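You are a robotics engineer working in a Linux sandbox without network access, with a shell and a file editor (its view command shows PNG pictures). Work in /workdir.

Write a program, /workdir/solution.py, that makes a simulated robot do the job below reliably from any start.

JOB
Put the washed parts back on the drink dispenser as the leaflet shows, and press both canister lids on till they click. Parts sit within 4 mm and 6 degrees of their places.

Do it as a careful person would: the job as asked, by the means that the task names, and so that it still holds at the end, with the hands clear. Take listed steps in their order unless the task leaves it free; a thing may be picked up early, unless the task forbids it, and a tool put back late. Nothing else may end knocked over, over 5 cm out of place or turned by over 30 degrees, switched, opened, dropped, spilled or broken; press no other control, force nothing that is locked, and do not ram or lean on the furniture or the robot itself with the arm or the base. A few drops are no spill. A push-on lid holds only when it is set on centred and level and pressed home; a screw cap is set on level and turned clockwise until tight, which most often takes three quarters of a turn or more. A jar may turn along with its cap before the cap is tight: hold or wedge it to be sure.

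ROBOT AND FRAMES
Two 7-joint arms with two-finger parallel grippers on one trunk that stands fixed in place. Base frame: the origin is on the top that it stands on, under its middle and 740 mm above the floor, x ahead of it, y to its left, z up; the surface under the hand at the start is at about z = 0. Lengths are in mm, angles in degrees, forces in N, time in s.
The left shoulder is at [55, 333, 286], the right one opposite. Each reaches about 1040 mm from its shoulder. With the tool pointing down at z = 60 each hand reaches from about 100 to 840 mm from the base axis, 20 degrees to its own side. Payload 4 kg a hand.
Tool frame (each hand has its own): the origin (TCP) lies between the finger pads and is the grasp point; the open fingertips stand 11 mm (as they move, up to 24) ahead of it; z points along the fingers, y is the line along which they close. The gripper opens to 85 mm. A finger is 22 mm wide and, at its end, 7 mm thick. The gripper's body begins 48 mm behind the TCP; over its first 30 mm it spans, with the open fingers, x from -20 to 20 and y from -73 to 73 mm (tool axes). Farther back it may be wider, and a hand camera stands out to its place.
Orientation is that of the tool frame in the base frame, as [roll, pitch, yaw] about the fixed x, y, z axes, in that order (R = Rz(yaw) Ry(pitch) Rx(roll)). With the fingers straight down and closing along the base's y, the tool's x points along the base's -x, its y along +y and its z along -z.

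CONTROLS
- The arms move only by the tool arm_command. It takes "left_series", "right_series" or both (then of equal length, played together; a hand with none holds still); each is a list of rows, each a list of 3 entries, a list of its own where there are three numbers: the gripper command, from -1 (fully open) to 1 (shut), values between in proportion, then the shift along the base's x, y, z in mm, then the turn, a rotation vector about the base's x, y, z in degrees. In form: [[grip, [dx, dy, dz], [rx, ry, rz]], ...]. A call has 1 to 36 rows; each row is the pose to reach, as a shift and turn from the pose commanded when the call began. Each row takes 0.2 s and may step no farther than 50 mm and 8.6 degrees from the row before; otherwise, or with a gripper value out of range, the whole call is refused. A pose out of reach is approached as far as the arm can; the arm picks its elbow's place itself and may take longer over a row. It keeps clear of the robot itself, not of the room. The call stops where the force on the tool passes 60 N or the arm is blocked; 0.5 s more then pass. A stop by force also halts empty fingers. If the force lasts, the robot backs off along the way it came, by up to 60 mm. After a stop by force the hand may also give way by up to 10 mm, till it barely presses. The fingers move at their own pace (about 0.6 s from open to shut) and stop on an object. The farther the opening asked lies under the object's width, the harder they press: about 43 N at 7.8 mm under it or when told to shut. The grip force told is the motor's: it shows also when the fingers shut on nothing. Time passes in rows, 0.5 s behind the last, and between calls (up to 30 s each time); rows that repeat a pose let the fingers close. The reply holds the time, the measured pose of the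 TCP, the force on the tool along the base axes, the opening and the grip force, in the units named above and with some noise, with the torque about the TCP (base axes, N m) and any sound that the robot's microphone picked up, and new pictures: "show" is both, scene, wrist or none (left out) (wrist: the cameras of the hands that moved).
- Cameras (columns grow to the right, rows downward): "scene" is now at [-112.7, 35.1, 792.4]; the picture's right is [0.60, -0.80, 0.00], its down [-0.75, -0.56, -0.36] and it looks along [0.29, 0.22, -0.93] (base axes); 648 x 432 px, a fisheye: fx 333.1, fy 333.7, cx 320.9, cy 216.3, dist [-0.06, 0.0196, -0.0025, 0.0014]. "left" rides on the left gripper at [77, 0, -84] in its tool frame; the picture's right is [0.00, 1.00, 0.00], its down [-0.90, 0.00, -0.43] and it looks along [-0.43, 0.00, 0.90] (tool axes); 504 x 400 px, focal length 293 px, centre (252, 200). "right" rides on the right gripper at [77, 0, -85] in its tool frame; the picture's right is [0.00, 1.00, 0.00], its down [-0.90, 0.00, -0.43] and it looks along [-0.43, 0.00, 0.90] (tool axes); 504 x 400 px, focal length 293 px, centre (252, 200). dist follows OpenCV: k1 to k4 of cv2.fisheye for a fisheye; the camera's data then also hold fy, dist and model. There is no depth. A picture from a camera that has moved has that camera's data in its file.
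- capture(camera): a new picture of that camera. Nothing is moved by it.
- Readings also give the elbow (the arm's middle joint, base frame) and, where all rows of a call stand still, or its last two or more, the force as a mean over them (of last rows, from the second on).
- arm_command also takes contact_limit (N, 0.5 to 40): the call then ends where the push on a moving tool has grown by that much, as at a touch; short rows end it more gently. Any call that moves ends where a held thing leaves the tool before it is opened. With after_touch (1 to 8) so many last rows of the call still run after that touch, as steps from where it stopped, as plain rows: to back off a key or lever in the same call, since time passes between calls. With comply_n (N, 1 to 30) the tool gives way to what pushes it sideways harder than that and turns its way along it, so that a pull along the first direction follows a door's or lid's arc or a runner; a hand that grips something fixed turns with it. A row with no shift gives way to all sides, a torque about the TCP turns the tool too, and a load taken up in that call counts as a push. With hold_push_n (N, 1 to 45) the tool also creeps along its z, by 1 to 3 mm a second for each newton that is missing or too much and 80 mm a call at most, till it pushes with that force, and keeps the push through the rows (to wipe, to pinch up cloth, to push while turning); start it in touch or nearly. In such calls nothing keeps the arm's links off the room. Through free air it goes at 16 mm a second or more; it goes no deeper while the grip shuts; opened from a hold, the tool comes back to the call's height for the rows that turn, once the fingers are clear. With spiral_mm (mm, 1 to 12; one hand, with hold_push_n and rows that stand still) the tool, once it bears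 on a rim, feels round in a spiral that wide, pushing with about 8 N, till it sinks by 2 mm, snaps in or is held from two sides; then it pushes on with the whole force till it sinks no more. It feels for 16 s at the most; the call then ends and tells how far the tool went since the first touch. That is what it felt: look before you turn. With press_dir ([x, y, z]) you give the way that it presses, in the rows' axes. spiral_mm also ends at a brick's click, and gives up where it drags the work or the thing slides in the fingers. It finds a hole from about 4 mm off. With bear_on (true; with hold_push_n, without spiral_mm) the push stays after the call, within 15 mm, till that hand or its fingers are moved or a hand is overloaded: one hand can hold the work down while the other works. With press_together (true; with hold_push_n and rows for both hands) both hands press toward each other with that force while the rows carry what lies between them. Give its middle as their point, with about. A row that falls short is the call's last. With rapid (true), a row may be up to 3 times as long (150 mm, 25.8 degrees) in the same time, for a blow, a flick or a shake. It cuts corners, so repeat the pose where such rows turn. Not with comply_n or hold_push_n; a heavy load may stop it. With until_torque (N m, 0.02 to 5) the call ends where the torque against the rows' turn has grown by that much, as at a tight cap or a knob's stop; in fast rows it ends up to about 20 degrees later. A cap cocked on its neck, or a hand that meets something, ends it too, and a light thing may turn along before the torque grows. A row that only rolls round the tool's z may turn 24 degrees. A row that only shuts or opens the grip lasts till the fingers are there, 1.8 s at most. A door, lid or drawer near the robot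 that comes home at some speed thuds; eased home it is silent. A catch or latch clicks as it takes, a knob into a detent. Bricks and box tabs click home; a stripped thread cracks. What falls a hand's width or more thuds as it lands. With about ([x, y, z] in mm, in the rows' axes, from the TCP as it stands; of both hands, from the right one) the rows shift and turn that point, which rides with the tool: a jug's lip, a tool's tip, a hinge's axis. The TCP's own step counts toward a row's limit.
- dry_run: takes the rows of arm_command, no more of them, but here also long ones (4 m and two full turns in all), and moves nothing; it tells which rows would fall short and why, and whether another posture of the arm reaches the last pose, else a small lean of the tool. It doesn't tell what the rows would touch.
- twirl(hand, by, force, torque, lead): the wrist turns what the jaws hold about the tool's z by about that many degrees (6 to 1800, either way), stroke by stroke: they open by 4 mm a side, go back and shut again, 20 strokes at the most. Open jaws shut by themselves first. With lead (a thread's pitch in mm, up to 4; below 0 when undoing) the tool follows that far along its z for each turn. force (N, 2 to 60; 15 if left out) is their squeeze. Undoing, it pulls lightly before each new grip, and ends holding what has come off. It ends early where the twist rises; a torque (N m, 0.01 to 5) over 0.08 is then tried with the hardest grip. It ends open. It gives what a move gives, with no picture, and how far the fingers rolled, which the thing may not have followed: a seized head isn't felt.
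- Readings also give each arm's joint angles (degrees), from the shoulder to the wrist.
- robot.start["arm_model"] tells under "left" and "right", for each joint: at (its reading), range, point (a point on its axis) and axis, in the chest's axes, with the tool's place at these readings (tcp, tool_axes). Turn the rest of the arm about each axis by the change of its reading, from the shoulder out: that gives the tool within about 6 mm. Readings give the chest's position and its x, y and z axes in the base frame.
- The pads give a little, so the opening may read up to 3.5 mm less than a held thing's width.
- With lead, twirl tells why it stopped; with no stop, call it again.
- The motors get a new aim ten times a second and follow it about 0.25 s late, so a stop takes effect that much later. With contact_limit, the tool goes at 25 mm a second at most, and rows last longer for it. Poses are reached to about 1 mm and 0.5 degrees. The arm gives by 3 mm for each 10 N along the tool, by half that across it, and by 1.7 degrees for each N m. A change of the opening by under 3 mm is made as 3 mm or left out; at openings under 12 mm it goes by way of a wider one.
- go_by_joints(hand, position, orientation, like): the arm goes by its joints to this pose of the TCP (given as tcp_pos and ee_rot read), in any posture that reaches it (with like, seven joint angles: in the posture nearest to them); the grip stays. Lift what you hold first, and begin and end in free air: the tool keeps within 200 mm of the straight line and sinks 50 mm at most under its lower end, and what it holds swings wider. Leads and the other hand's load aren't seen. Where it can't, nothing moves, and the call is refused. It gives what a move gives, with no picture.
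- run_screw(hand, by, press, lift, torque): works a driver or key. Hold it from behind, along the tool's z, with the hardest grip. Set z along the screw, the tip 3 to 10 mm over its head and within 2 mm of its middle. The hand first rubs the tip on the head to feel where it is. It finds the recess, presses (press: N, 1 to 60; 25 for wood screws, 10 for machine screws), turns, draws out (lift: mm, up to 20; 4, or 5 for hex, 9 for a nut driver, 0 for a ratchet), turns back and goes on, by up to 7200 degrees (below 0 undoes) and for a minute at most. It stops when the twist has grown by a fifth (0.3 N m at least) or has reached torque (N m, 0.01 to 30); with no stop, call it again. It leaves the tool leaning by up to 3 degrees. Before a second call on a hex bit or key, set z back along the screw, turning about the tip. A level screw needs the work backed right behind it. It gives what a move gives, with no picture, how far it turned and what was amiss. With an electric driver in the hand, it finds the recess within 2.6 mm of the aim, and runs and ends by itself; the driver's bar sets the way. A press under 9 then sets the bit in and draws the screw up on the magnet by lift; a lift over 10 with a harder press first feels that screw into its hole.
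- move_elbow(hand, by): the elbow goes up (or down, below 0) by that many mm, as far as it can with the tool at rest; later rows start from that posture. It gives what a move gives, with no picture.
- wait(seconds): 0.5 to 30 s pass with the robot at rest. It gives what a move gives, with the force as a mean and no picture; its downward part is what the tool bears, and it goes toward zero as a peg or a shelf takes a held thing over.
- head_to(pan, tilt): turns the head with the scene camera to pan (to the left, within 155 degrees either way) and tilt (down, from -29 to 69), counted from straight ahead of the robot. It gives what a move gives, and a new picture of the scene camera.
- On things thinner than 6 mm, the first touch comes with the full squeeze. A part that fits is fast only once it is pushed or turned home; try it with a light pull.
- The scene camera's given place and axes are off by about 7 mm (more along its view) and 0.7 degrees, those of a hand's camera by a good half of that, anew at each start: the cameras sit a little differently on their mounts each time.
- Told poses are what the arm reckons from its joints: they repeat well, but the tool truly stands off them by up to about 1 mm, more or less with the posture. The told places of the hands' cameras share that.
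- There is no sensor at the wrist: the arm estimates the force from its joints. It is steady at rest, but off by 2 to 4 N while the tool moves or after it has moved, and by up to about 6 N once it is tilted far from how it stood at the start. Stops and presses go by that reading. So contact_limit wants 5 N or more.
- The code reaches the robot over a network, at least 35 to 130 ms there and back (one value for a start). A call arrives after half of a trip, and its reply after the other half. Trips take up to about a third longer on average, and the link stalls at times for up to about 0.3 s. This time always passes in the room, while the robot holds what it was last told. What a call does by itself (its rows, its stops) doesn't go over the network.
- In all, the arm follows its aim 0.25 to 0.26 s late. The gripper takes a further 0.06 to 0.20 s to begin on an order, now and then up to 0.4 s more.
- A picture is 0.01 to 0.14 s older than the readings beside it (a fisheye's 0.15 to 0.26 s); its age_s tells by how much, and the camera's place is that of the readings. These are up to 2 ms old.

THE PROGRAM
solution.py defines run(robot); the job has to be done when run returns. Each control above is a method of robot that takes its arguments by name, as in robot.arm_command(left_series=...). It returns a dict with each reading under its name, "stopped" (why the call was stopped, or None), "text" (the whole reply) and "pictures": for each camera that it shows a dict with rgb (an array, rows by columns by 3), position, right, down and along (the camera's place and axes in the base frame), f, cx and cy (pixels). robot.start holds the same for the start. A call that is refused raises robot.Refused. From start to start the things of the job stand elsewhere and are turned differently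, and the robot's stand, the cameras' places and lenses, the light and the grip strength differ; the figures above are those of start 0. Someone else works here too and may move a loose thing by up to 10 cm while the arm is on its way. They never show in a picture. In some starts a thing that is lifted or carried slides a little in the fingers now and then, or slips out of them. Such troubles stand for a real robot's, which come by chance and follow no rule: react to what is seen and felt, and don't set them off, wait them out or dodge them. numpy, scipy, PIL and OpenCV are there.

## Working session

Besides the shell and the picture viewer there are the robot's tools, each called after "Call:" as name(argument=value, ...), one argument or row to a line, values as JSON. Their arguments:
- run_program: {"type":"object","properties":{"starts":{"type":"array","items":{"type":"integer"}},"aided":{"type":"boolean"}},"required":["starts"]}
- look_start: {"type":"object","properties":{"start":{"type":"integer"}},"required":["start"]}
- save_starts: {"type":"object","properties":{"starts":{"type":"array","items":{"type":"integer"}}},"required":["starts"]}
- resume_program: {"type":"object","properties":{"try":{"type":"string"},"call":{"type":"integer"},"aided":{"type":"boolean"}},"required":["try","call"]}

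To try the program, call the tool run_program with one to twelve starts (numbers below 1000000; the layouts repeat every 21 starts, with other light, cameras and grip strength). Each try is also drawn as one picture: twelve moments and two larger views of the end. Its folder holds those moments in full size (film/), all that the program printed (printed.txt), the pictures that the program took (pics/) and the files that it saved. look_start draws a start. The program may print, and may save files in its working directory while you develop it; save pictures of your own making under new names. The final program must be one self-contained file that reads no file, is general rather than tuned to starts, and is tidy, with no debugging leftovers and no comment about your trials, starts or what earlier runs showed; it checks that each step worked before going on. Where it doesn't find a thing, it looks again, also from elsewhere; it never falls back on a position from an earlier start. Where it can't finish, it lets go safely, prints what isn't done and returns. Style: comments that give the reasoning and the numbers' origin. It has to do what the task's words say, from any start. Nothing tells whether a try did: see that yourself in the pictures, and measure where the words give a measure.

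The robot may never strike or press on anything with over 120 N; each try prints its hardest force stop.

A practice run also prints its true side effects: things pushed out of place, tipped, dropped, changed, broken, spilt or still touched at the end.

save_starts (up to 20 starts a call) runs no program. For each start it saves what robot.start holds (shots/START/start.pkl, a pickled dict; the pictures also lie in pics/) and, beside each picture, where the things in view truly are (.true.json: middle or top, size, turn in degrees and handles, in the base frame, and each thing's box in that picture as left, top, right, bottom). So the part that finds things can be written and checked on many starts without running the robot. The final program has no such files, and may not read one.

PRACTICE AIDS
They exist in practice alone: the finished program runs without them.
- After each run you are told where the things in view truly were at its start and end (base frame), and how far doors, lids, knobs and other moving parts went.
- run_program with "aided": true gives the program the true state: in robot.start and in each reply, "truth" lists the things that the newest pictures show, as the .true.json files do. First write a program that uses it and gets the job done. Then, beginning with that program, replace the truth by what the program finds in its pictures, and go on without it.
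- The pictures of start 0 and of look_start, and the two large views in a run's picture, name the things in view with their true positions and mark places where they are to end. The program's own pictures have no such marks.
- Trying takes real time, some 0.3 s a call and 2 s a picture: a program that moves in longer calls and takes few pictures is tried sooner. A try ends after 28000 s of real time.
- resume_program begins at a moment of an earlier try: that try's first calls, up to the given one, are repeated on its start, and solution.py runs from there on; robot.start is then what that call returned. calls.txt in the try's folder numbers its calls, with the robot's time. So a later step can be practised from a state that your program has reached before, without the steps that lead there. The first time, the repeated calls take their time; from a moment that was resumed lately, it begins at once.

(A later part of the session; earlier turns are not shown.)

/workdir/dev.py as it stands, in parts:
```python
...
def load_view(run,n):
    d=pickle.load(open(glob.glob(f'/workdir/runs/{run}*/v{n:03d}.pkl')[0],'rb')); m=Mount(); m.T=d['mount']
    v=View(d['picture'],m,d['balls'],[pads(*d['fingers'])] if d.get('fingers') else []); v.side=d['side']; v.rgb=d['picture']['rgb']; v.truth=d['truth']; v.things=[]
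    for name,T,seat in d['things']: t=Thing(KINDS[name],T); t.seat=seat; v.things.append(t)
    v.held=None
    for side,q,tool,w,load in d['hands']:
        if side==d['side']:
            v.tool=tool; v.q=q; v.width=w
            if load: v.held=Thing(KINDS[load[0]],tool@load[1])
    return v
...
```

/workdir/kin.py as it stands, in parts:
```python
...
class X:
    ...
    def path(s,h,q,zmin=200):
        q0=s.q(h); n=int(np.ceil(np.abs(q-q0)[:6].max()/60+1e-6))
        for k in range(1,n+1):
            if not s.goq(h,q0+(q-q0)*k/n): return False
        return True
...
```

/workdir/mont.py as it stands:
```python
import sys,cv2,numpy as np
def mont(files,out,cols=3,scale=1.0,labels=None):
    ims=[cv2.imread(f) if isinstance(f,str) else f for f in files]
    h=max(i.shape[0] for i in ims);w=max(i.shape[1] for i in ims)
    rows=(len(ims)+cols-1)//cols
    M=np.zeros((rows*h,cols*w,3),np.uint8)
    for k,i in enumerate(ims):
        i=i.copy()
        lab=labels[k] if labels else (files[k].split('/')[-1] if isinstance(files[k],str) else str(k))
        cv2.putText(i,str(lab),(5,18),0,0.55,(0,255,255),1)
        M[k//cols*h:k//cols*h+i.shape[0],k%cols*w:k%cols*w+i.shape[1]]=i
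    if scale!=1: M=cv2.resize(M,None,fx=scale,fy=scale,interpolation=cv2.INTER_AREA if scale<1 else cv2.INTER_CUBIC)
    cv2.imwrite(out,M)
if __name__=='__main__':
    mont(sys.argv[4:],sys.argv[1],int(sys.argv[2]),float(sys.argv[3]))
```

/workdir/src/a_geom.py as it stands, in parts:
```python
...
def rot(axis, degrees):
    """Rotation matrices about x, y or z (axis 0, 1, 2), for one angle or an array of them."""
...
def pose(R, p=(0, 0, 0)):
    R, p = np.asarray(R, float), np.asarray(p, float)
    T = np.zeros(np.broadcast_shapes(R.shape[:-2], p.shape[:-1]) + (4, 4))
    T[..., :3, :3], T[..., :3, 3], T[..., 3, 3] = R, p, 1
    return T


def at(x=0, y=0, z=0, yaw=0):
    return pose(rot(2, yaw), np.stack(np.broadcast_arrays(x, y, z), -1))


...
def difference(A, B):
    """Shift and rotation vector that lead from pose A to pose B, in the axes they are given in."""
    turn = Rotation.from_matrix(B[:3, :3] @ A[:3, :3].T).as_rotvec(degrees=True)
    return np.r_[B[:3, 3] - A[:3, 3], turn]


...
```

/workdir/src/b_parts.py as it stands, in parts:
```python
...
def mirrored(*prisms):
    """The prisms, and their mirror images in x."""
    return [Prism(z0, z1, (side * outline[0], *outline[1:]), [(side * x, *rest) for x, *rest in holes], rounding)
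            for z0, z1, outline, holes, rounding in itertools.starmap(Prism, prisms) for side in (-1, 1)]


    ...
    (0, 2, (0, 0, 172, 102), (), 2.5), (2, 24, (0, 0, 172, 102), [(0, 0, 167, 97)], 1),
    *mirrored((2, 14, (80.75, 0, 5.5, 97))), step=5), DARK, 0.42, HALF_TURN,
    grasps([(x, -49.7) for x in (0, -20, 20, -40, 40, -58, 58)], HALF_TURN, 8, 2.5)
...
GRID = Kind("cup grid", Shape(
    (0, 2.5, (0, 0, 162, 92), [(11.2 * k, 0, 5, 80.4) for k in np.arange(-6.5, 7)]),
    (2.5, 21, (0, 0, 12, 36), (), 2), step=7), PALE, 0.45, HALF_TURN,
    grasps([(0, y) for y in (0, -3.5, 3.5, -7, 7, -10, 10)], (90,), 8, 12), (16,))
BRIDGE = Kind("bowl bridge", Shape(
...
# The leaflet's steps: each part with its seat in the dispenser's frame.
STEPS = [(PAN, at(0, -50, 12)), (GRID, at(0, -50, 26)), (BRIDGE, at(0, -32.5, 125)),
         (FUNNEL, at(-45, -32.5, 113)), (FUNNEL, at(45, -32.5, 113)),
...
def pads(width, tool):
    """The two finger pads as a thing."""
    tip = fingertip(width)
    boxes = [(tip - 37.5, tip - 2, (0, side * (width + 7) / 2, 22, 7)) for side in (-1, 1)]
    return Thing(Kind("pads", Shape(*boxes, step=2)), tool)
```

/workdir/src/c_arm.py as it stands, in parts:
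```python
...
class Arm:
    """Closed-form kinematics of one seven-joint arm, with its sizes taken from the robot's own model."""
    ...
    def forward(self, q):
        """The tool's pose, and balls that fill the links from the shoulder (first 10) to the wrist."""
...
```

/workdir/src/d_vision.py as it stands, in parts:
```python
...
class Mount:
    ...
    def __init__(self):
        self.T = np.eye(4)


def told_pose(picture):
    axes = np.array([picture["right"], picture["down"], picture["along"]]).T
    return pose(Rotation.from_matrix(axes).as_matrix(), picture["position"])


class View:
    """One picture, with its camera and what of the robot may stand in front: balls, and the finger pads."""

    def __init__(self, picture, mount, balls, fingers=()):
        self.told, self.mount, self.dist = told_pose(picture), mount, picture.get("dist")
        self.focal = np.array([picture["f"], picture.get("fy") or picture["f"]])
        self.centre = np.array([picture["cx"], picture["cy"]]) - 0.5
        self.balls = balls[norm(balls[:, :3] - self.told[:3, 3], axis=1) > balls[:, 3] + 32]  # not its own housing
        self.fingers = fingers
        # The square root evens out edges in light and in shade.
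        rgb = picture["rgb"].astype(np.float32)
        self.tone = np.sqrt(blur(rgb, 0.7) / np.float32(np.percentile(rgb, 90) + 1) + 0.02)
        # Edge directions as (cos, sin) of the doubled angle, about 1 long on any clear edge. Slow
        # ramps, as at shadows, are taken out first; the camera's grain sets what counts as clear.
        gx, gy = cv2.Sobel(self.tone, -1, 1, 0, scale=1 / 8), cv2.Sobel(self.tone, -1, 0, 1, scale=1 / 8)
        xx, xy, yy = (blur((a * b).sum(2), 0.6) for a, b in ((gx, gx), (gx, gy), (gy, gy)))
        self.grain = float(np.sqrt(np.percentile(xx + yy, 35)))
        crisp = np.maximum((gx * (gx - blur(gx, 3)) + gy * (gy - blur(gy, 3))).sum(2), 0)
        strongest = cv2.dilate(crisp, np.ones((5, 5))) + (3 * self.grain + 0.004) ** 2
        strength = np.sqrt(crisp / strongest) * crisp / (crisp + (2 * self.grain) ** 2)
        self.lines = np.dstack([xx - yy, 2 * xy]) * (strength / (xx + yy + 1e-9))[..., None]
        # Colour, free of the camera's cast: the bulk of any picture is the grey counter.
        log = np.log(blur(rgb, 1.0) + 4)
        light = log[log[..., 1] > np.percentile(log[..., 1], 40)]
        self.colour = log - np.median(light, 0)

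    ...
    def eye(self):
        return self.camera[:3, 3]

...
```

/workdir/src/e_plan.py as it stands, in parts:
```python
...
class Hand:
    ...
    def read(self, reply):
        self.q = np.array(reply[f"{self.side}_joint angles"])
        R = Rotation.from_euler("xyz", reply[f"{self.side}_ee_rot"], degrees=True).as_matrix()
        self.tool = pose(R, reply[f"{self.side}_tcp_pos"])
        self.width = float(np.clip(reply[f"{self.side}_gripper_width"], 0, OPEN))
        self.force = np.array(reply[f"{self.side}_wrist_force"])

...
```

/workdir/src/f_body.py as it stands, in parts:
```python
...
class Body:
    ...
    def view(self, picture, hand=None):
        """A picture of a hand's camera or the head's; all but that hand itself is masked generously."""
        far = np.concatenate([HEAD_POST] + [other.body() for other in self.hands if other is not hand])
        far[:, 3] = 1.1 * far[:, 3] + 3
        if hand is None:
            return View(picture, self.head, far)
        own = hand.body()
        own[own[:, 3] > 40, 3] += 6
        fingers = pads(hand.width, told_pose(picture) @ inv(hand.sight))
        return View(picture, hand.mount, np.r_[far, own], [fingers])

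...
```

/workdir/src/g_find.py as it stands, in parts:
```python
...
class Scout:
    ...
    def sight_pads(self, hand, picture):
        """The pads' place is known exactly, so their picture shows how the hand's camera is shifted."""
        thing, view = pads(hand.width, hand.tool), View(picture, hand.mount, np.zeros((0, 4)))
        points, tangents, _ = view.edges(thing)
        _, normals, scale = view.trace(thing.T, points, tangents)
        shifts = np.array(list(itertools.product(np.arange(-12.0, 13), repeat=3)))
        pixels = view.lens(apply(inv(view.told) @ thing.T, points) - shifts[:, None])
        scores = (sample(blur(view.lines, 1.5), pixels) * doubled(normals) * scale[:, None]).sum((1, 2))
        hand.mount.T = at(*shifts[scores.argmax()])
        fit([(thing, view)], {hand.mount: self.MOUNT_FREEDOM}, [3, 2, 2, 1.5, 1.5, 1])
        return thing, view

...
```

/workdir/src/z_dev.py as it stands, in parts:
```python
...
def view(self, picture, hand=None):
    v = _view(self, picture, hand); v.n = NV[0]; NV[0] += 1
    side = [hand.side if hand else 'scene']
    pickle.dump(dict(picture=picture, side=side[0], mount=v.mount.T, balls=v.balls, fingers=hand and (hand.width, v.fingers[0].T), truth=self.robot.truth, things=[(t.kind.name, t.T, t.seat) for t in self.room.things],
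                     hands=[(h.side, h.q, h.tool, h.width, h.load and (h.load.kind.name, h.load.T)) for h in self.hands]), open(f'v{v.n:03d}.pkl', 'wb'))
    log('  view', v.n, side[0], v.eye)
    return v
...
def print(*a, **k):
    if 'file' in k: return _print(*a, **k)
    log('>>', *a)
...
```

```bash
cd /workdir; cat > /tmp/t16.py <<'E'
__import__('sys').path.insert(0,'/workdir')
from dev import *
np.set_printoptions(precision=2)
for run in ('017_start2','017_start12'):
  fs=sorted(glob.glob(f'/workdir/runs/{run}/v*.pkl'))
  st=pickle.load(open(f'/workdir/runs/{run}/start.pkl','rb'))
  for side in ('left','right'):
    arm=Arm(st,side)
    rows=[]
    for f in fs:
        d=pickle.load(open(f,'rb'))
        if d['side']!=side: continue
        told=told_pose(d['picture'])
        for s,q,tool,w,load in d['hands']:
            if s==side: rows.append((f[-7:-4],told,tool,q))
    # solve told.p = tool.p + R s + c
    A=np.concatenate([np.c_[t[:3,:3],np.eye(3)] for _,_,t,_ in rows]); b=np.concatenate([c[:3,3]-t[:3,3] for _,c,t,_ in rows])
    x=np.linalg.lstsq(A,b,rcond=1e-2)[0]; r=(A@x-b).reshape(-1,3)
    print(run,side,len(rows),x,'res',r.std(0),np.abs(r).max(0))
    fk=np.array([difference(arm.forward(q)[0],t) for _,_,t,q in rows]); print('  tool - fk',fk.mean(0),fk.std(0))
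    fk=np.array([difference(arm.forward(q)[0]@pose(rot(2,90)@rot(0,-25.5),(77,0,-84.5)),c) for _,c,t,q in rows]); print('  cam - fk',fk.mean(0),fk.std(0))
    for (n,c,t,q),e in list(zip(rows,r))[::6]: print('    ',n,(inv(t)@c)[:3,3],e,Rotation.from_matrix((inv(t)@c)[:3,:3]).as_euler('xyz',degrees=True),t[:3,3].round())
E
python3 /tmp/t16.py
```

```text
017_start2 left 52 [ 76.84   0.01 -84.66   0.89  -0.86  -0.15] res [0.17 0.25 0.21] [0.5  0.93 0.61]
  tool - fk [-0.17  0.19 -0.1   0.01 -0.    0.  ] [0.27 0.23 0.18 0.04 0.05 0.06]
  cam - fk [ 0.65 -0.67 -0.04 -0.04  0.09 -0.03] [0.31 0.31 0.25 0.04 0.05 0.08]
     000 [ 75.8  -0.9 -84.5] [-0.14  0.05  0.02] [-25.43  -0.04  90.02] [356. 486. 376.]
     028 [ 78.02   1.14 -84.84] [-0.27  0.31 -0.07] [-25.53   0.    90.01] [455. 261. 151.]
     034 [ 77.35   1.11 -84.79] [-0.12 -0.17 -0.17] [-25.61  -0.04  90.05] [408. 551. 172.]
     040 [ 76.37   1.39 -84.22] [0.31 0.51 0.19] [-25.63  -0.01  90.06] [179. 860. 360.]
     046 [ 76.43   1.24 -84.62] [-0.19 -0.15 -0.19] [-25.51  -0.09  89.99] [-12. 677. 145.]
     052 [ 77.93   0.4  -84.95] [ 0.11  0.03 -0.02] [-25.58   0.02  90.07] [243. 389. 182.]
     058 [ 77.52   0.11 -84.76] [ 0.5  -0.32  0.04] [-25.55   0.02  90.17] [241. 392. 220.]
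     064 [ 75.83  -0.17 -84.  ] [ 0.17  0.12 -0.21] [-25.46  -0.09  90.02] [-12. 414. 146.]
     070 [ 77.38  -1.03 -85.87] [ 0.22  0.64 -0.48] [-25.28  -0.02  90.11] [218. 140. 143.]
017_start2 right 22 [ 76.84  -0.01 -84.82   0.34  -0.55   0.33] res [0.18 0.16 0.17] [0.37 0.33 0.35]
  tool - fk [-0.17  0.13  0.03  0.01  0.02  0.01] [0.47 0.21 0.26 0.04 0.05 0.05]
  cam - fk [ 0.22 -0.52  0.68 -0.02  0.11 -0.03] [0.47 0.17 0.26 0.04 0.04 0.04]
     001 [ 76.35  -0.35 -85.33] [-0.15 -0.21 -0.19] [-25.36  -0.07  90.04] [371.  64. 409.]
     013 [ 76.51   0.25 -85.46] [ 0.08 -0.1  -0.23] [-25.49  -0.06  90.01] [170. 404. 168.]
     019 [ 76.22   0.21 -85.37] [-0.05 -0.02 -0.22] [-25.48  -0.06  90.04] [188. 135. 146.]
     025 [ 76.5  -0.7 -84.8] [-0.    0.15  0.35] [-25.42   0.02  90.08] [217. 351.  77.]
017_start12 left 97 [ 76.83  -0.07 -84.38  -0.3    1.06   0.08] res [0.17 0.17 0.18] [0.38 0.61 0.56]
  tool - fk [ 0.04 -0.   -0.16  0.    0.    0.  ] [0.31 0.33 0.24 0.05 0.05 0.06]
  cam - fk [-0.16  0.98 -0.21  0.02  0.08 -0.04] [0.26 0.28 0.26 0.05 0.05 0.05]
     000 [ 77.3   1.  -84.4] [ 0.17 -0.01  0.06] [-25.42  -0.02  90.04] [ 62. 677. 431.]
     011 [ 76.18   0.63 -84.4 ] [ 0.02  0.2  -0.2 ] [-25.44   0.04  90.07] [248. 109. 148.]
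     026 [ 77.01   0.78 -84.67] [-0.12  0.2  -0.21] [-25.39   0.05  90.05] [212. 502.  72.]
     032 [ 77.15   1.09 -84.3 ] [ 0.02 -0.1   0.16] [-25.44   0.04  90.06] [213. 502.  60.]
     038 [ 78.02  -0.44 -84.22] [ 0.12 -0.12 -0.01] [-25.43  -0.02  90.11] [285. 294. 152.]
     044 [ 76.66   1.02 -84.46] [-0.18 -0.04 -0.01] [-25.44   0.    90.02] [523. 784. 171.]
     050 [ 77.46   0.9  -84.34] [ 0.32  0.08 -0.01] [-25.44   0.08  90.02] [492. 636. 173.]
     056 [ 76.64   0.93 -84.16] [0.04 0.1  0.29] [-25.47   0.09  90.07] [276. 938. 144.]
     062 [ 76.35   0.95 -84.34] [-0.2  -0.06  0.12] [-25.4    0.03  90.1 ] [238. 547. 218.]
     068 [ 77.13   1.14 -84.3 ] [ 0.01 -0.15  0.09] [-25.37   0.02  90.02] [239. 455. 220.]
     074 [ 77.85  -0.12 -84.77] [-0.25  0.04 -0.31] [-25.45  -0.09  90.02] [365. 546. 257.]
     080 [ 77.     1.05 -84.43] [-0.13 -0.06  0.03] [-25.34  -0.04  90.01] [322. 455. 288.]
     086 [ 78.11  -0.4  -84.56] [ 0.05 -0.21 -0.16] [-25.51  -0.03  90.06] [324. 546. 264.]
     092 [ 77.55  -0.34 -84.64] [-0.03  0.33 -0.18] [-25.43  -0.08  90.  ] [324. 455. 334.]
     098 [ 78.02  -0.24 -84.49] [-0.14 -0.13 -0.09] [-25.51  -0.11  90.  ] [323. 449. 360.]
     104 [ 77.7    0.37 -84.36] [-0.31  0.08  0.09] [-25.4   -0.02  90.04] [398.  -9. 142.]
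     110 [ 77.01   1.1  -84.3 ] [-0.13 -0.11  0.16] [-25.43  -0.04  90.01] [322. 456. 314.]
017_start12 right 13 [ 76.79   0.02 -84.5   -0.04   0.51   0.6 ] res [0.18 0.11 0.32] [0.32 0.21 0.72]
  tool - fk [ 0.06 -0.15 -0.04 -0.01  0.01  0.01] [0.5  0.26 0.4  0.07 0.06 0.04]
  cam - fk [ 0.06  0.43  0.66 -0.01  0.07 -0.04] [0.41 0.22 0.39 0.04 0.04 0.04]
     001 [ 76.9   0.5 -85.1] [ 0.06  0.03 -0.  ] [-25.43   0.05  90.1 ] [452.  82. 325.]
     016 [ 76.02  -0.12 -85.04] [-0.18  0.03 -0.21] [-25.46   0.03  90.08] [156. 490. 204.]
     022 [ 75.98   0.23 -84.9 ] [ 0.17 -0.07 -0.1 ] [-25.48   0.05  90.02] [158. 494. 190.]
```

```bash
cd /workdir; for r in runs/01[3-7]*; do echo $r $(ls $r | grep -v '^v' | tr '\n' ' '); grep -h -B1 -i "left the tool" $r/log.txt $r/printed.txt 2>/dev/null | cut -c1-260; done; grep -h ">>" runs/017_start12/log.txt | cut -c1-130 | head -50
```

```text
runs/013_start0 calls.txt film film.png pics printed.txt solution.py
runs/014_start0 calls.txt film film.png pics printed.txt solution.py
runs/015_start10 calls.txt film film.png pics printed.txt solution.py
runs/016_start2 calls.txt film film.png log.txt pics printed.txt solution.py start.pkl
runs/017_start12 calls.txt film film.png log.txt pics printed.txt solution.py start.pkl
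runs/017_start2 calls.txt film film.png log.txt pics printed.txt solution.py start.pkl
measure 0.8s sup 0.37 in hand [-42.8  -0.3  28.4] [  -0.3   -0.1 -129.4] err ([ 8.5, 33. ,  4.6, -7. ], 5)
  #240 670s t=528.0 arm_command left_series=9 rows to 1.00 [  0.2   0.4 -95.6] [-0.1  0.1 -0.2] contact_limit=8 -> [208.7 107.6  64.8] q [ 78.  52.  -2. 104.  22.  74.  10.] w 0.0 F [ 0.3 -0.4 -0.2] stopped in row 8 (left hand): the held thing left the tool; t
>> the fingers did not close on the drip pan
>> the drip pan is not where it was
>> drip pan peck 0 0 short [-0.   0.9  0.5  0.1  0.  -0. ]
>>    sits [-2.3 -0.   0.  -0.  -0.   0.1] 0.66 0
>> cup grid peck 0 0 short [ 0.1  0.2  2.5  0.1 -0.  -0.1]
>> cup grid peck 0 0 short [-0.1  0.2  2.6  0.1 -0.  -0.2]
>> cup grid peck 1.5 0 short [ 0.1 -1.1  2.8 -0.1 -0.   0.1]
>> cup grid peck -1.5 0 short [ 0.   1.1  2.6 -0.2 -0.   0.2]
>> cup grid peck 0 1.5 short [ 1.3  0.3  2.7  0.   0.  -0.1]
>> cup grid peck 0 -1.5 short [-0.9  0.7  2.6  0.1  0.   0. ]
>> cup grid peck 1.5 1.5 short [ 1.7 -1.6  2.7  0.   0.   0.1]
>> cup grid peck -1.5 -1.5 short [-1.   1.6  2.8  0.1  0.   0.1]
>> cup grid peck 1.5 -1.5 short [-1.6 -1.2  2.5 -0.   0.   0. ]
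>>    sits [-1.2 -0.7  0.  -0.  -0.  -0.2] 0.74 0
>> bowl bridge peck 0 0 short [ 0.4  0.1  0.2  0.2  0.  -0. ]
>>    sits [-0.5  0.6  0.  -0.  -0.  -0.1] 0.6 0
>> mixing funnel peck 0 0 short [-0.1 -0.6 -0.1 -0.  -0.1 -0. ]
>>    sits [-1.2  1.1 -0.  -0.  -0.   0. ] 0.67 0
>> mixing funnel peck 0 0 short [-0.4  0.4 -0.  -0.2  0.  -0.2]
>>    sits [-0.4 -0.3  0.  -0.  -0.   0. ] 0.66 0
>> steam hood peck 0 0 short [ 0.   0.3 -0.2 -0.1 -0.1  0.3]
>>    sits [-2.7  2.2 -0.  -0.  -0.  -0. ] 0.52 0
>> steam hood peck 0 0 short [-0.1 -0.3 -0.1  0.2  0.1 -0.2]
>>    sits [-0.7  0.4  0.  -0.  -0.  -0. ] 0.59 0
>> cocoa canister peck 0 0 short [ 0.5  0.3 -1.  -0.1 -0.1  0.2]
>>    sits [-1.1  0.1 -0.  -0.  -0.   0.2] 0.62 0
>> malt canister peck 0 0 short [ 0.5  0.3 -0.2 -0.1 -0.1 -0. ]
>>    sits [-0.5  0.7  0.  -0.  -0.   0. ] 0.72 0
>> powder rotor peck 0 0 short [ 0.8  1.   0.4 -0.3 -0.3  0.2]
>>    sits [-1.8 -1.5 -0.  -0.  -0.  -0.2] 0.5 0
>> powder rotor peck 0 0 short [ 1.1 -0.5  2.5  0.   0.3 -0.3]
>>    sits [-2.1 -1.6  0.  -0.  -0.  -0.7] 0.48 0
>> canister lid peck 0 0 short [0.7 0.1 0.2 0.2 0.1 0.1]
>>    sits [-1.3  0.3 -0.  -0.  -0.  -0.3] 0.77 0
>> pressed [-3.8 -6.7 30.5] 1
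>> canister lid peck 0 0 short [ 0.7 -0.   0.3  0.1  0.  -0.2]
>>    sits [-0.6 -0.1  0.  -0.  -0.  -0.1] 0.85 0
>> pressed [-4.6 -1.4 31.6] 1
```

```bash
cd /workdir; grep -h -E "^(PLAN|measure|>>)" runs/017_start2/log.txt | cut -c1-150 | sed -e 's/  */ /g' | head -70; grep -n -i "left the\|slid\|slip" runs/01[345]*/printed.txt | cut -c1-250
```

```text
PLAN 0.7s ('right', 'drip pan', 57, [-55.2, -49.7, 34.1], [-0.21, 0.0, -0.98], [ 61.6, 34.1, 0. , 127.1, 32.6, 22.7, -123.5], [80.6, 65.9,
measure 0.9s sup 0.45 in hand [-54.7 -49.5 36.2] [ -0. -0.1 167.7] err ([-0.6, -0.2, -0.3, -0. ], 1) ('dispenser', [-0.2, -0.8, -0. , -0. ])
measure 0.8s sup 0.46 in hand [-55.7 -49.7 36.2] [ -0. -0.1 170.6] err ([-0.3, -0.3, 2.1, -0.1], 2) ('dispenser', [-0.5, -0.5, -0. , -0.1])
measure 1.2s sup 0.48 in hand [-55.7 -49.7 36.2] [ -0. -0.1 170.6] err ([ 0.7, -0.3, -0.6, -0. ], 0) ('dispenser', [-0.7, -0.6, -0. , -0.2])
measure 0.7s sup 0.51 in hand [-55.8 -49.7 36.1] [ -0. -0.1 170.6] err ([ 0. , -0.2, 0. , -0.1], 1) ('dispenser', [-0.1, -1.5, -0. , -0.5])
measure 0.7s sup 0.53 in hand [-55.8 -49.7 36. ] [ -0. -0.1 170.6] err ([ 0.4, -0.6, 0.3, 0.4], 1) ('dispenser', [ 0.1, -1.3, -0. , -0.4])
measure 0.7s sup 0.58 in hand [-55.8 -49.6 36. ] [ 0. -0.1 170.6] err ([-0.1, -0.2, -0.9, 0.5], 0) ('dispenser', [ 0.4, -1.4, -0. , -0.4])
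>> drip pan peck 0 0 short [-0.5 0.8 -0.9 0.3 -0.2 -0.1]
>> sits [-0.5 -1. -0. 0. 0. -0.1] 0.5 0
PLAN 0.5s ('right', 'cup grid', 41, [ 0. , -3.5, 32.5], [0.0, 0.0, -1.0], [74.5, 43.6, 0. , 98.8, -0. , 37.7, 31.8], [ 76.9, 68.4, 0. , 35.1, -0
>> the fingers did not close on the cup grid
PLAN 0.5s ('right', 'cup grid', 40, [ 0. , -3.5, 32.5], [0.0, 0.0, -1.0], [74.3, 43.5, 0. , 98.9, -0. , 37.6, 31.9], [ 76.9, 68.4, 0. , 35.1, -0
>> the cup grid has been moved
PLAN 0.5s ('right', 'cup grid', 40, [ 0. , -3.5, 32.5], [0.0, 0.0, -1.0], [ 81.6, 41.5, 0. , 103.9, -0. , 34.6, 24.8], [ 76.9, 68.4, 0. , 35
measure 1.5s sup 0.56 in hand [-0.2 -3.3 30.8] [-90.2 -0. 180. ] err ([ 1.5, -0.4, 0.5, -0.5], 0) ('dispenser', [ 0. , -0.8, -0. , -0. ]) ('pan', [
measure 1.1s sup 0.54 in hand [-0.2 -3.1 35. ] [ -90.1 -0. -180. ] err ([ 1.5, 0.3, 3. , -0.5], 1) ('dispenser', [ 0.1, -0.4, -0. , -0. ]) ('pan'
measure 1.2s sup 0.54 in hand [-0.2 -3.1 35.1] [ -90.1 -0.1 -179.9] err ([ 0.7, 0.2, 3.2, -0.5], 1) ('dispenser', [ 0.4, -0.6, -0. , 0.3]) ('pan'
measure 1.2s sup 0.54 in hand [-0.2 -3.2 35.2] [ -90.1 -0.1 -179.9] err ([ 0.8, -0.1, 2.7, -0.4], 1) ('dispenser', [ 0.3, -0.2, -0. , 0.4]) ('pan'
measure 1.5s sup 0.58 in hand [-0.2 -3. 35.1] [ -90.1 -0.1 -179.9] err ([ 1. , -0.7, 1.5, 0.5], 0) ('dispenser', [ 0.4, -0. , -0. , 0.3]) ('pan'
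>> cup grid peck 0 0 short [-0.8 0.8 2.5 0.1 -0.4 0.1]
>> sits [-1.5 -0.5 0. -0. 0. -0.9] 0.8 0
PLAN 0.5s ('left', 'bowl bridge', 20, [-0. , -2.8, 37.3], [0.0, 0.21, -0.98], [ 8.6, 42.3, 0. , 102.5, -2. , 47.1, -5.5], [ -5.1, 5.7, 0. ,
measure 1.4s sup 0.62 in hand [-0.1 -4.1 36.9] [ -90.1 -0.2 -168.2] err ([-0.7, -0.4, 0.6, 0.2], 0) ('dispenser', [ 0.9, -0.2, -0. , 0.2])
measure 0.7s sup 0.62 in hand [-0.1 -4.3 37. ] [ -90.1 -0.2 -168.2] err ([-0.5, 0.1, 0.2, 0.3], 0) ('dispenser', [ 0.9, -0.2, -0. , 0. ])
measure 0.8s sup 0.63 in hand [-0.1 -4.3 37. ] [ -90.1 -0.2 -168.2] err ([-0.1, 0.1, 0.1, -0. ], 0) ('dispenser', [ 1.1, -0.2, -0. , -0. ])
measure 1.1s sup 0.72 in hand [-0.1 -4.4 37. ] [ -90.1 -0.2 -168.2] err ([-0.4, 0.7, 0.2, -0. ], 0) ('dispenser', [ 1.4, -0.2, -0. , -0. ])
>> bowl bridge peck 0 0 short [-1.1 -0.2 0.1 0.1 0.3 -0. ]
>> sits [ 2.4 -0.2 0. -0. 0. -0.1] 0.58 0
PLAN 1.3s ('left', 'mixing funnel', 27, [-2. , 0. , 58.3], [0.21, 0.0, -0.98], [-32.3, 41. , 0. , 99.3, 0.6, 51.6, 1.8], [-19. , 5.8, 0.
measure 1.0s sup 0.44 in hand [-2.8 0.2 58.7] [ -0. 0.3 -167.9] err ([-0.2, -0.4, -0.2, -2. ], 0) ('dispenser', [ 1. , 0.1, -0. , -0. ]) ('brid
measure 0.9s sup 0.43 in hand [-3. 0.1 58.7] [ -0. 0.3 -167.9] err ([-0.5, 0.1, 0.1, -2. ], 1) ('dispenser', [ 0.9, 0.2, -0. , 0.1]) ('brid
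measure 0.9s sup 0.44 in hand [-3. 0.1 58.8] [ -0. 0.3 -167.9] err ([-0.1, -0.6, 0.6, -2. ], 1) ('dispenser', [ 1. , 0.2, -0. , 0.2]) ('brid
measure 0.8s sup 0.53 in hand [-3. 0.2 58.8] [ -0. 0.3 -167.9] err ([-0.2, -0.2, 0. , -1.4], 0) ('dispenser', [ 1.5, 0.1, -0. , 0.2]) ('brid
>> mixing funnel peck 0 0 short [-0.6 -0. 0. 0.1 -0.1 -0.3]
>> sits [ 3.8 1.8 0. -0. 0. 0. ] 0.59 0
PLAN 0.8s ('left', 'mixing funnel', 39, [-2. , 0. , 58.3], [0.21, 0.0, -0.98], [-73.6, 54.2, 0. , 68.7, 6.2, 67.8, 25.7], [ 13.4, 4.2, 0.
measure 0.9s sup 0.47 in hand [-2. 0. 58.8] [ 0.1 -0.1 -167.9] err ([-1.4, 0.4, -0.1, 2.3], 0) ('dispenser', [ 0.5, -0.2, -0. , 0.2]) ('brid
measure 0.9s sup 0.43 in hand [-2. 0. 58.7] [ 0.1 -0.1 -167.9] err ([-1. , 1. , -0.3, 1.9], 0) ('dispenser', [ 0.4, -0.1, -0. , 0.1]) ('brid
measure 0.9s sup 0.44 in hand [-2. 0. 58.7] [ 0.1 -0.1 -167.9] err ([-1. , 0.3, -0.1, 1.9], 0) ('dispenser', [ 0.5, 0. , -0. , 0.1]) ('brid
measure 0.9s sup 0.55 in hand [-1.8 0. 58.7] [ 0.1 -0.1 -167.9] err ([-0.3, -0.1, -0.4, 1.9], 0) ('dispenser', [ 0.6, 0.3, -0. , 0.1]) ('brid
>> mixing funnel peck 0 0 short [-0. 0.5 -0.4 0.2 0.1 -0.1]
>> sits [ 4.5 1.6 -0. -0. 0. 0. ] 0.56 0
PLAN 1.8s ('left', 'steam hood', 31, [-2. , 0. , 31.3], [0.21, 0.0, -0.98], [-97.9, 39.2, 0. , 113. , 7.4, 39.2, 16.7], [ -5.1, 0.4, 0. , 
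measure 1.0s sup 0.42 in hand [-2. 0.1 31.6] [ -0.1 0.2 -167.9] err ([-0.5, 0. , -0.1, 6.3], 0) ('dispenser', [ 0.3, 0. , -0. , -0. ]) ('funn
measure 0.9s sup 0.43 in hand [-1.9 0.1 31.7] [ -0.1 0.2 -167.9] err ([-0.9, 0.7, -0.4, 6.2], 0) ('dispenser', [ 0.4, -0.2, -0. , 0.1]) ('funn
measure 0.9s sup 0.48 in hand [-4.8 0.1 30.9] [ -0.1 0.2 -158.4] err ([ 0.5, -0.4, 4.9, 6.2], 9) ('dispenser', [ 0.3, -0.2, -0. , 0.1]) ('funn
>> steam hood peck 0 0 short [-1.1 2.4 5.3 -6.5 -7.1 -0. ]
measure 1.0s sup 0.41 in hand [-4.8 0.1 30.9] [ -0.1 0.2 -158.4] err ([-0.2, -0.3, -0.2, 5.9], 1) ('dispenser', [-0.2, 0.3, -0. , -0.2]) ('funn
measure 1.2s sup 0.41 in hand [-4.7 0.1 30.9] [ -0.1 0.2 -158.4] err ([-0.8, -0.2, 0.2, 6.4], 0) ('dispenser', [ 0.3, 0.2, -0. , -0.3]) ('funn
measure 1.1s sup 0.45 in hand [-4.7 0.1 30.9] [ -0.1 0.2 -158.4] err ([-0.7, 0.1, -0.2, 6.5], 0) ('dispenser', [ 0.5, 0.2, -0. , -0.3]) ('funn
>> steam hood peck 0 0 short [-0.8 0.6 -0.2 -0.1 0. 0.3]
>> sits [ 5.7 2.2 0. -0. 0. -0. ] 0.46 0
>> the steam hood does not sit in its place
PLAN 0.6s ('left', 'steam hood', 46, [-3.8, 0. , 32.1], [0.41, 0.0, -0.91], [ 0.8, 11.1, 0. , 126.7, 12.9, 64. , 21.6], [ 5.4, 8.6, 0. , 
measure 1.2s sup 0.30 in hand [-5.3 0. 31. ] [ -0.1 0.1 -155.6] err ([ 0.1, -0. , 1.2, 4.5], 2) ('dispenser', [ 0.3, -0.3, -0. , -0.1]) ('funn
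measure 0.9s sup 0.30 in hand [-5.2 -0.1 31.1] [ -0.1 0.1 -155.6] err ([ 0.1, -0.6, 1.7, 5.3], 2) ('dispenser', [ 0.2, -0.4, -0. , 0.3]) ('funn
measure 0.9s sup 0.43 in hand [-5.4 -0.1 30.9] [ -0.1 0.1 -155.6] err ([-0.6, -0.5, 0.6, 5.3], 2) ('dispenser', [ 0.3, -0.1, -0. , 0. ]) ('funn
>> steam hood peck 0 0 short [-0.3 -0.1 0.6 -0. 0.1 0.1]
>> sits [5. 1.7 0. 0. 0. 0. ] 0.46 0
>> the steam hood does not sit in its place
PLAN 0.6s ('left', 'steam hood', 46, [-3.8, 0. , 32.1], [0.41, 0.0, -0.91], [ 0.7, 11. , 0. , 126.8, 12.8, 64. , 21.5], [ 5.4, 8.6, 0. , 
measure 0.9s sup 0.41 in hand [-6.3 0.1 31.6] [ 0.1 0.2 -156. ] err ([ 0.1, -0.9, 0.7, 4.2], 1) ('dispenser', [-0.3, -1.6, -0. , -0.1]) ('funn
measure 0.9s sup 0.40 in hand [-6.3 0.1 31.6] [ 0.1 0.2 -156. ] err ([-0.6, 0.2, 0.8, 4.2], 1) ('dispenser', [-0.5, -2.3, -0. , -0.1]) ('funn
measure 1.0s sup 0.42 in hand [-6.3 0. 31.6] [ 0.1 0.1 -156. ] err ([-0.7, 0.2, 1. , 4.2], 1) ('dispenser', [-0.4, -2.3, -0. , -0.1]) ('funn
measure 0.8s sup 0.41 in hand [-6.3 0. 31.6] [ 0.1 0.1 -156. ] err ([0.1, 0.5, 0.7, 4.1], 1) ('dispenser', [-0.3, -2.2, -0. , -0.2]) ('funnel',
measure 1.0s sup 0.47 in hand [-6.2 0. 31.6] [ 0.1 0.1 -156. ] err ([-0.8, -0.2, 0.4, 4.2], 1) ('dispenser', [ 0.1, -2.1, -0. , -0.4]) ('funn
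>> steam hood peck 0 0 short [-0.4 -0.3 0.4 -0.1 0.1 -0. ]
>> sits [3.7 1.6 0. 0. 0. 0. ] 0.48 0
PLAN 1.7s ('left', 'steam hood', 45, [-5.5, 0. , 32. ], [0.59, 0.0, -0.81], [-133.6, 42.4, 0. , 136. , -1.3, 37.7, -0.1], [ 27.2, 21. , 
measure 1.0s sup 0.39 in hand [-5.2 -0.1 31.9] [ -0.3 -0.2 -144.3] err ([-1.2, 0.1, 0.2, 7.3], 0) ('dispenser', [ 0.3, -2.1, -0. , -0.1]) ('funn
```

```bash
cd /workdir; n=$(grep -n "0.59, 0.0, -0.81" runs/017_start2/log.txt | head -1 | cut -d: -f1); tail -n +$n runs/017_start2/log.txt | grep -v "^sightings" | sed -e 's/  */ /g' -e "s/('dispenser'.*//" -e 's/like=\[[^]]*\]//' -e 's/orientation=\[[^]]*\]//' -e 's/position=\[[^]]*\]//' -e 's/ F \[[^]]*\]//' | cut -c1-200 | head -70
```

```text
PLAN 1.7s ('left', 'steam hood', 45, [-5.5, 0. , 32. ], [0.59, 0.0, -0.81], [-133.6, 42.4, 0. , 136. , -1.3, 37.7, -0.1], [ 27.2, 21. , 0. , 120.2, 11. , 73.7, 11.8])
 #204 588s t=467.0 go_by_joints hand=left    -> [174.8 455.4 196.9] q [-27. 9. 2. 127. 11. 68. 23.] w 59.1 
 #205 590s t=469.4 go_by_joints hand=left    -> [ 93.9 474.6 176.2] q [-66. 13. -2. 129. 7. 66. 14.] w 59.1 
 #206 592s t=471.6 go_by_joints hand=left    -> [ 27.4 454.4 159.6] q [-97. 17. 2. 131. 3. 64. 8.] w 59.1 
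 #207 594s t=473.9 go_by_joints hand=left    -> [-12.3 414.4 145.7] q [-130. 21. 4. 132. -2. 63. 1.] w 59.1 
 #208 595s t=475.5 arm_command left_series=4 rows to -0.65 [0. 0. 0.] [0. 0. 0.] -> [-12.2 414.4 145.7] q [-130. 21. 4. 132. -2. 63. 1.] w 70.5 
 #209 596s t=None capture camera=left 
 view 64 left [-94.6 494.6 162.7]
refresh 0.1s True steam hood [ -8.2 411.6 -0. ] [0.49, 1.0] ([ 0.8, -0.4, -0. , 7. ], 0)
 #210 601s t=481.1 arm_command left_series=11 rows to -0.65 [ 0.1 1.2 -113.7] [0.1 0.1 0.2] contact_limit=8 -> [-11.9 415. 31.7] q [-132. 42. 3. 136. -4. 38. 3.] w 70.5 
 #211 604s t=482.9 arm_command left_series=4 rows to 1.00 [0. 0. 0.] [0. 0. 0.] -> [-12. 415.1 31.8] q [-132. 42. 3. 136. -4. 38. 3.] w 53.7 
 #212 608s t=485.5 arm_command left_series=10 rows to 1.00 [ -0.1 0.5 114.2] [-0.3 -0.1 -0.3] -> [-12.1 415.8 146.5] q [-130. 21. 4. 132. -2. 63. 1.] w 53.7 
 #213 613s t=488.6 go_by_joints hand=left    -> [ 73.4 544.3 219.7] q [-87. 8. 1. 119. -1. 71. 7.] w 53.7 
 #214 617s t=491.3 go_by_joints hand=left    -> [261.3 510. 339.7] q [-48. -5. -5. 105. -0. 80. 13.] w 53.7 
 #215 620s t=493.6 go_by_joints hand=left    -> [284.3 386.2 267.6] q [-13. 6. -6. 111. 5. 80. 13.] w 53.7 
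 #216 623s t=496.0 go_by_joints hand=left    -> [241.6 299.3 220.1] q [ 27. 17. -0. 117. 11. 81. 13.] w 53.7 
 #217 624s t=None capture camera=left 
 view 65 left [325.6 217. 237.2]
measure 1.0s sup 0.39 in hand [-5.2 -0.1 31.9] [ -0.3 -0.2 -144.3] err ([-1.2, 0.1, 0.2, 7.3], 0) 
 #218 627s t=498.2 arm_command left_series=3 rows to 1.00 [ 2.1 -2.3 -24.2] [-0.3 -0.2 0.8] contact_limit=8 -> [243.2 296.8 195.8] q [ 26. 20. -0. 119. 10. 76. 12.] w 53.7 
 #219 627s t=None capture camera=left 
 view 66 left [328. 215.4 213.6]
measure 1.0s sup 0.39 in hand [-5.2 -0.1 31.9] [ -0.3 -0.2 -144.3] err ([-0.5, 0.4, -0.1, 6.9], 0) 
 #220 629s t=499.6 arm_command left_series=2 rows to 1.00 [ 1.1 -0.1 0.1] [0.1 0. 0.3] contact_limit=8 -> [244.7 296.7 195.4] q [ 26. 20. -0. 118. 10. 76. 12.] w 53.7 
 #221 630s t=None capture camera=left 
 view 67 left [329.8 216.2 213.7]
measure 0.9s sup 0.41 in hand [-5.2 -0. 31.9] [ -0.3 -0.2 -144.3] err ([-1. , 0.3, 0.5, 7.5], 0) 
 #222 632s t=501.0 arm_command left_series=2 rows to 1.00 [-0.8 0.2 0.5] [ 0.1 0. -0.3] contact_limit=8 -> [243.3 296.9 196.6] q [ 27. 20. -0. 118. 11. 77. 12.] w 53.7 
 #223 632s t=None capture camera=left 
 view 68 left [327.6 215.3 213.5]
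measure 0.9s sup 0.41 in hand [-5.2 -0.1 31.9] [ -0.3 -0.2 -144.3] err ([-0.5, 0.7, 0.7, 6.8], 0) 
 #224 634s t=502.4 arm_command left_series=2 rows to 1.00 [ 0.7 -0.4 -0.7] [-0.3 -0.2 0.3] contact_limit=8 -> [244.6 296.8 195.5] q [ 26. 20. -0. 118. 10. 76. 12.] w 53.7 
 #225 637s t=504.2 arm_command left_series=6 rows to 1.00 [ -0.6 -0.3 -15.6] [ 0.2 0.1 -0.3] contact_limit=8 -> [243.6 296.7 188. ] q [ 26. 21. -0. 119. 11. 75. 12.] w 53.2 stopped in row 6 (left hand
 #226 638s t=None capture camera=left 
 view 69 left [328.4 215.9 205.9]
measure 0.9s sup 0.35 in hand [-8.6 -0.2 29.7] [ -0.3 -0.2 -129.4] err ([ 2.1, -1.9, 8.1, -6.8], 11) 
>> steam hood peck 0 0 short [ -3.1 2.5 7.3 -10.5 -10.6 0. ]
 #227 640s t=505.9 arm_command left_series=4 rows to 1.00 [-2.4 2.5 32. ] [ 0.3 0.1 -0.8] -> [241.8 298.6 220.3] q [ 27. 17. -1. 117. 11. 81. 13.] w 53.2 
>> the steam hood could not be set down
 #228 643s t=508.0 go_by_joints hand=right    -> [ 545.5 -144.1 440.1] q [ 21. 32. -0. 38. -0. 110. 103.] w 18.4 
 #229 645s t=510.1 go_by_joints hand=left    -> [350. 68.2 340.2] q [38. 11. -5. 88. 1. 81. 12.] w 53.2 
 #230 649s t=512.4 go_by_joints hand=left    -> [217.7 139.9 143.1] q [ 76. 40. -2. 109. 22. 80. 13.] w 53.2 
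 #231 649s t=None capture camera=left 
 view 70 left [190.3 25.1 130.3]
measure 0.9s sup 0.36 in hand [-27.5 -0.3 28.9] [ -0.3 -0.1 -129.4] err ([ 4.7, 18.7, 3.4, -7.1], 5)
 #232 651s t=513.6 arm_command left_series=1 rows to 1.00 [-0. 0.1 0.6] [-0.3 0.1 -0.1] -> [217.7 140. 143.8] q [ 76. 40. -2. 109. 22. 79. 14.] w 53.2 
 #233 653s t=514.8 go_by_joints hand=left    -> [213. 121.6 144.4] q [ 76. 41. -2. 105. 21. 82. 13.] w 53.2 
 #234 653s t=None capture camera=left 
 view 71 left [185.8 7.4 131.2]
measure 0.8s sup 0.36 in hand [-27.5 -0.3 28.7] [ -0.3 -0.1 -129.4] err ([ 4.9, 18.3, 4.7, -7. ], 5)
 #235 660s t=519.8 arm_command left_series=9 rows to 1.00 [ -0.2 0.1 -95.7] [-0.1 0. -0.2] contact_limit=8 -> [212.4 122.2 48.6] q [ 78. 53. -1. 106. 23. 70. 9.] w 53.2 
 #236 661s t=None capture camera=left 
 view 72 left [184.5 8.2 36. ]
measure 1.2s sup 0.39 in hand [-42.8 -0.3 28.5] [ -0.3 -0.1 -129.4] err ([ 8.6, 32.5, 4.2, 7.5], 5)
 #237 664s t=522.4 arm_command left_series=8 rows to 1.00 [ 0.4 -0.5 96.3] [-0.1 0.1 0.3] -> [212.8 121. 145.5] q [ 76. 41. -2. 105. 21. 82. 14.] w 53.2 
 #238 665s t=523.5 go_by_joints hand=left    -> [208.7 106.6 144. ] q [ 78. 42. -1. 103. 20. 84. 14.] w 53.2 
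 #239 666s t=None capture camera=left 
 view 73 left [181.4 -7.4 131.1]
measure 0.8s sup 0.37 in hand [-42.8 -0.3 28.4] [ -0.3 -0.1 -129.4] err ([ 8.5, 33. , 4.6, -7. ], 5)
 #240 670s t=528.0 arm_command left_series=9 rows to 1.00 [ 0.2 0.4 -95.6] [-0.1 0.1 -0.2] contact_limit=8 -> [208.7 107.6 64.8] q [ 78. 52. -2. 104. 22. 74. 10.] w 0.0 stopped in row 8 (left hand): t
>> the steam hood slipped out
 #241 674s t=534.7 go_by_joints hand=right    -> [296.1 133.3 390. ] q [63. 30. 1. 52. -0. 99. 0.] w 18.4 
 #242 675s t=536.7 arm_command right_series=4 rows to -1.00 [0. 0. 0.] [0. 0. 0.] -> [296.4 133.3 389.6] q [63. 30. 1. 51. -0. 99. 0.] w 85.3 
 #243 676s t=None capture camera=right 
 view 74 right [333.8 201.1 469.9]
PLAN 0.9s ('right', 'steam hood', 25, [ 0. , 0. , 29.4], [0.0, 0.0, -1.0], [ 71.5, 46.5, 0. , 92.4, -0. , 41.1, -41.5], [74.2, 55.2, 0. , 41.4, 0. , 83.4, 60.6])
 #244 679s t=541.5 arm_command left_series=6 rows to 1.00 [-0.2 0.3 72.3] [ 0. -0. 0.] contact_limit=15 -> [208.4 107.5 137.5] q [ 77. 43. -2. 103. 21. 82. 13.] w 0.0 
>> the left arm finds no place aside
PLAN 0.9s ('right', 'steam hood', 25, [ 0. , 0. , 29.4], [0.0, 0.0, -1.0], [ 71.5, 46.5, 0. , 92.4, -0. , 41.1, -41.5], [74.2, 55.2, 0. , 41.4, 0. , 83.4, 60.6])
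>> the left arm finds no place aside
```

```bash
cd /workdir; python3 - <<'E'
import re
def sub(f,a,b,n=1):
    s=open(f).read(); assert s.count(a)>=1,(f,a); open(f,'w').write(s.replace(a,b) if n==0 else s.replace(a,b,n))
# camera pose from the TCP reading
sub('src/d_vision.py','''    def __init__(self, picture, mount, balls, fingers=()):
        self.told, self.mount, self.dist = told_pose(picture), mount, picture.get("dist")''','''    def __init__(self, picture, told, mount, balls, fingers=()):
        self.told, self.mount, self.dist = told, mount, picture.get("dist")''')
sub('src/f_body.py','''            return View(picture, self.head, far)''','''            return View(picture, told_pose(picture), self.head, far)''')
sub('src/f_body.py','''        fingers = pads(hand.width, told_pose(picture) @ inv(hand.sight))
        return View(picture, hand.mount, np.r_[far, own], [fingers])''','''        # The camera's told place and the TCP's disagree by a millimetre; the TCP is the one that is steered.
        return View(picture, hand.tool @ hand.sight, hand.mount, np.r_[far, own], [pads(hand.width, hand.tool)])''')
sub('src/g_find.py','View(picture, hand.mount, np.zeros((0, 4)))','View(picture, told_pose(picture), hand.mount, np.zeros((0, 4)))')
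sub('src/b_parts.py','(GRID, at(0, -50, 26))','(GRID, at(0, -50, 28))')
sub('src/b_parts.py','*mirrored((2, 14, (80.75, 0, 5.5, 97)))','*mirrored((2, 16, (80.75, 0, 5.5, 97)))')
sub('src/b_parts.py','(90,), 8, 12), (16,))','(90,), 8, 12), (14,))')
sub('src/z_dev.py','pickle.dump(dict(picture=picture,','pickle.dump(dict(picture=picture, told=v.told,')
sub('dev.py',"v=View(d['picture'],m,","v=View(d['picture'],d.get('told',told_pose(d['picture'])),m,")
E
python3 - <<'E'
import sys; sys.path.insert(0,'/workdir')
from dev import *
for t in load_view('017_start12',110).truth: print({k:v for k,v in t.items() if k in('name','centre','foot_top_z','yaw','tilt')})
E
```

```text
{'name': 'drip pan', 'centre': [220.0, 502.0, 24.0], 'yaw': -90.0, 'tilt': 0, 'foot_top_z': [12.0, 36.0]}
{'name': 'cup grid', 'centre': [219.0, 501.0, 38.0], 'yaw': 90.0, 'tilt': 0, 'foot_top_z': [27.0, 48.0]}
{'name': 'bowl bridge', 'centre': [237.0, 501.0, 138.0], 'yaw': 90.0, 'tilt': 0, 'foot_top_z': [125.0, 151.0]}
{'name': 'mixing funnel', 'centre': [238.0, 546.0, 136.0], 'yaw': -9.0, 'tilt': 0, 'foot_top_z': [113.0, 159.0]}
{'name': 'steam hood', 'centre': [237.0, 455.0, 161.0], 'yaw': -125.0, 'tilt': 0, 'foot_top_z': [151.0, 171.0]}
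{'name': 'cocoa canister', 'centre': [297.0, 546.0, 210.0], 'yaw': -90.0, 'tilt': 0, 'foot_top_z': [165.0, 255.0]}
{'name': 'mixing funnel', 'centre': [237.0, 456.0, 136.0], 'yaw': -72.0, 'tilt': 0, 'foot_top_z': [113.0, 159.0]}
{'name': 'steam hood', 'centre': [238.0, 547.0, 161.0], 'yaw': 30.0, 'tilt': 0, 'foot_top_z': [151.0, 171.0]}
{'name': 'malt canister', 'centre': [297.0, 456.0, 210.0], 'yaw': -90.0, 'tilt': 0, 'foot_top_z': [165.0, 255.0]}
{'name': 'powder rotor', 'centre': [324.0, 456.0, 207.0], 'yaw': -90.0, 'tilt': 0, 'foot_top_z': [170.0, 243.0]}
{'name': 'canister lid', 'centre': [324.0, 456.0, 259.0], 'yaw': 90.0, 'tilt': 0, 'foot_top_z': [249.0, 268.0]}
{'name': 'canister lid', 'centre': [324.0, 546.0, 258.0], 'yaw': 90.0, 'tilt': 0, 'foot_top_z': [248.0, 267.0]}
{'name': 'drink dispenser', 'centre': [270.0, 500.0, 87.0], 'yaw': -90.0, 'tilt': 0, 'foot_top_z': [0.0, 173.0]}
```

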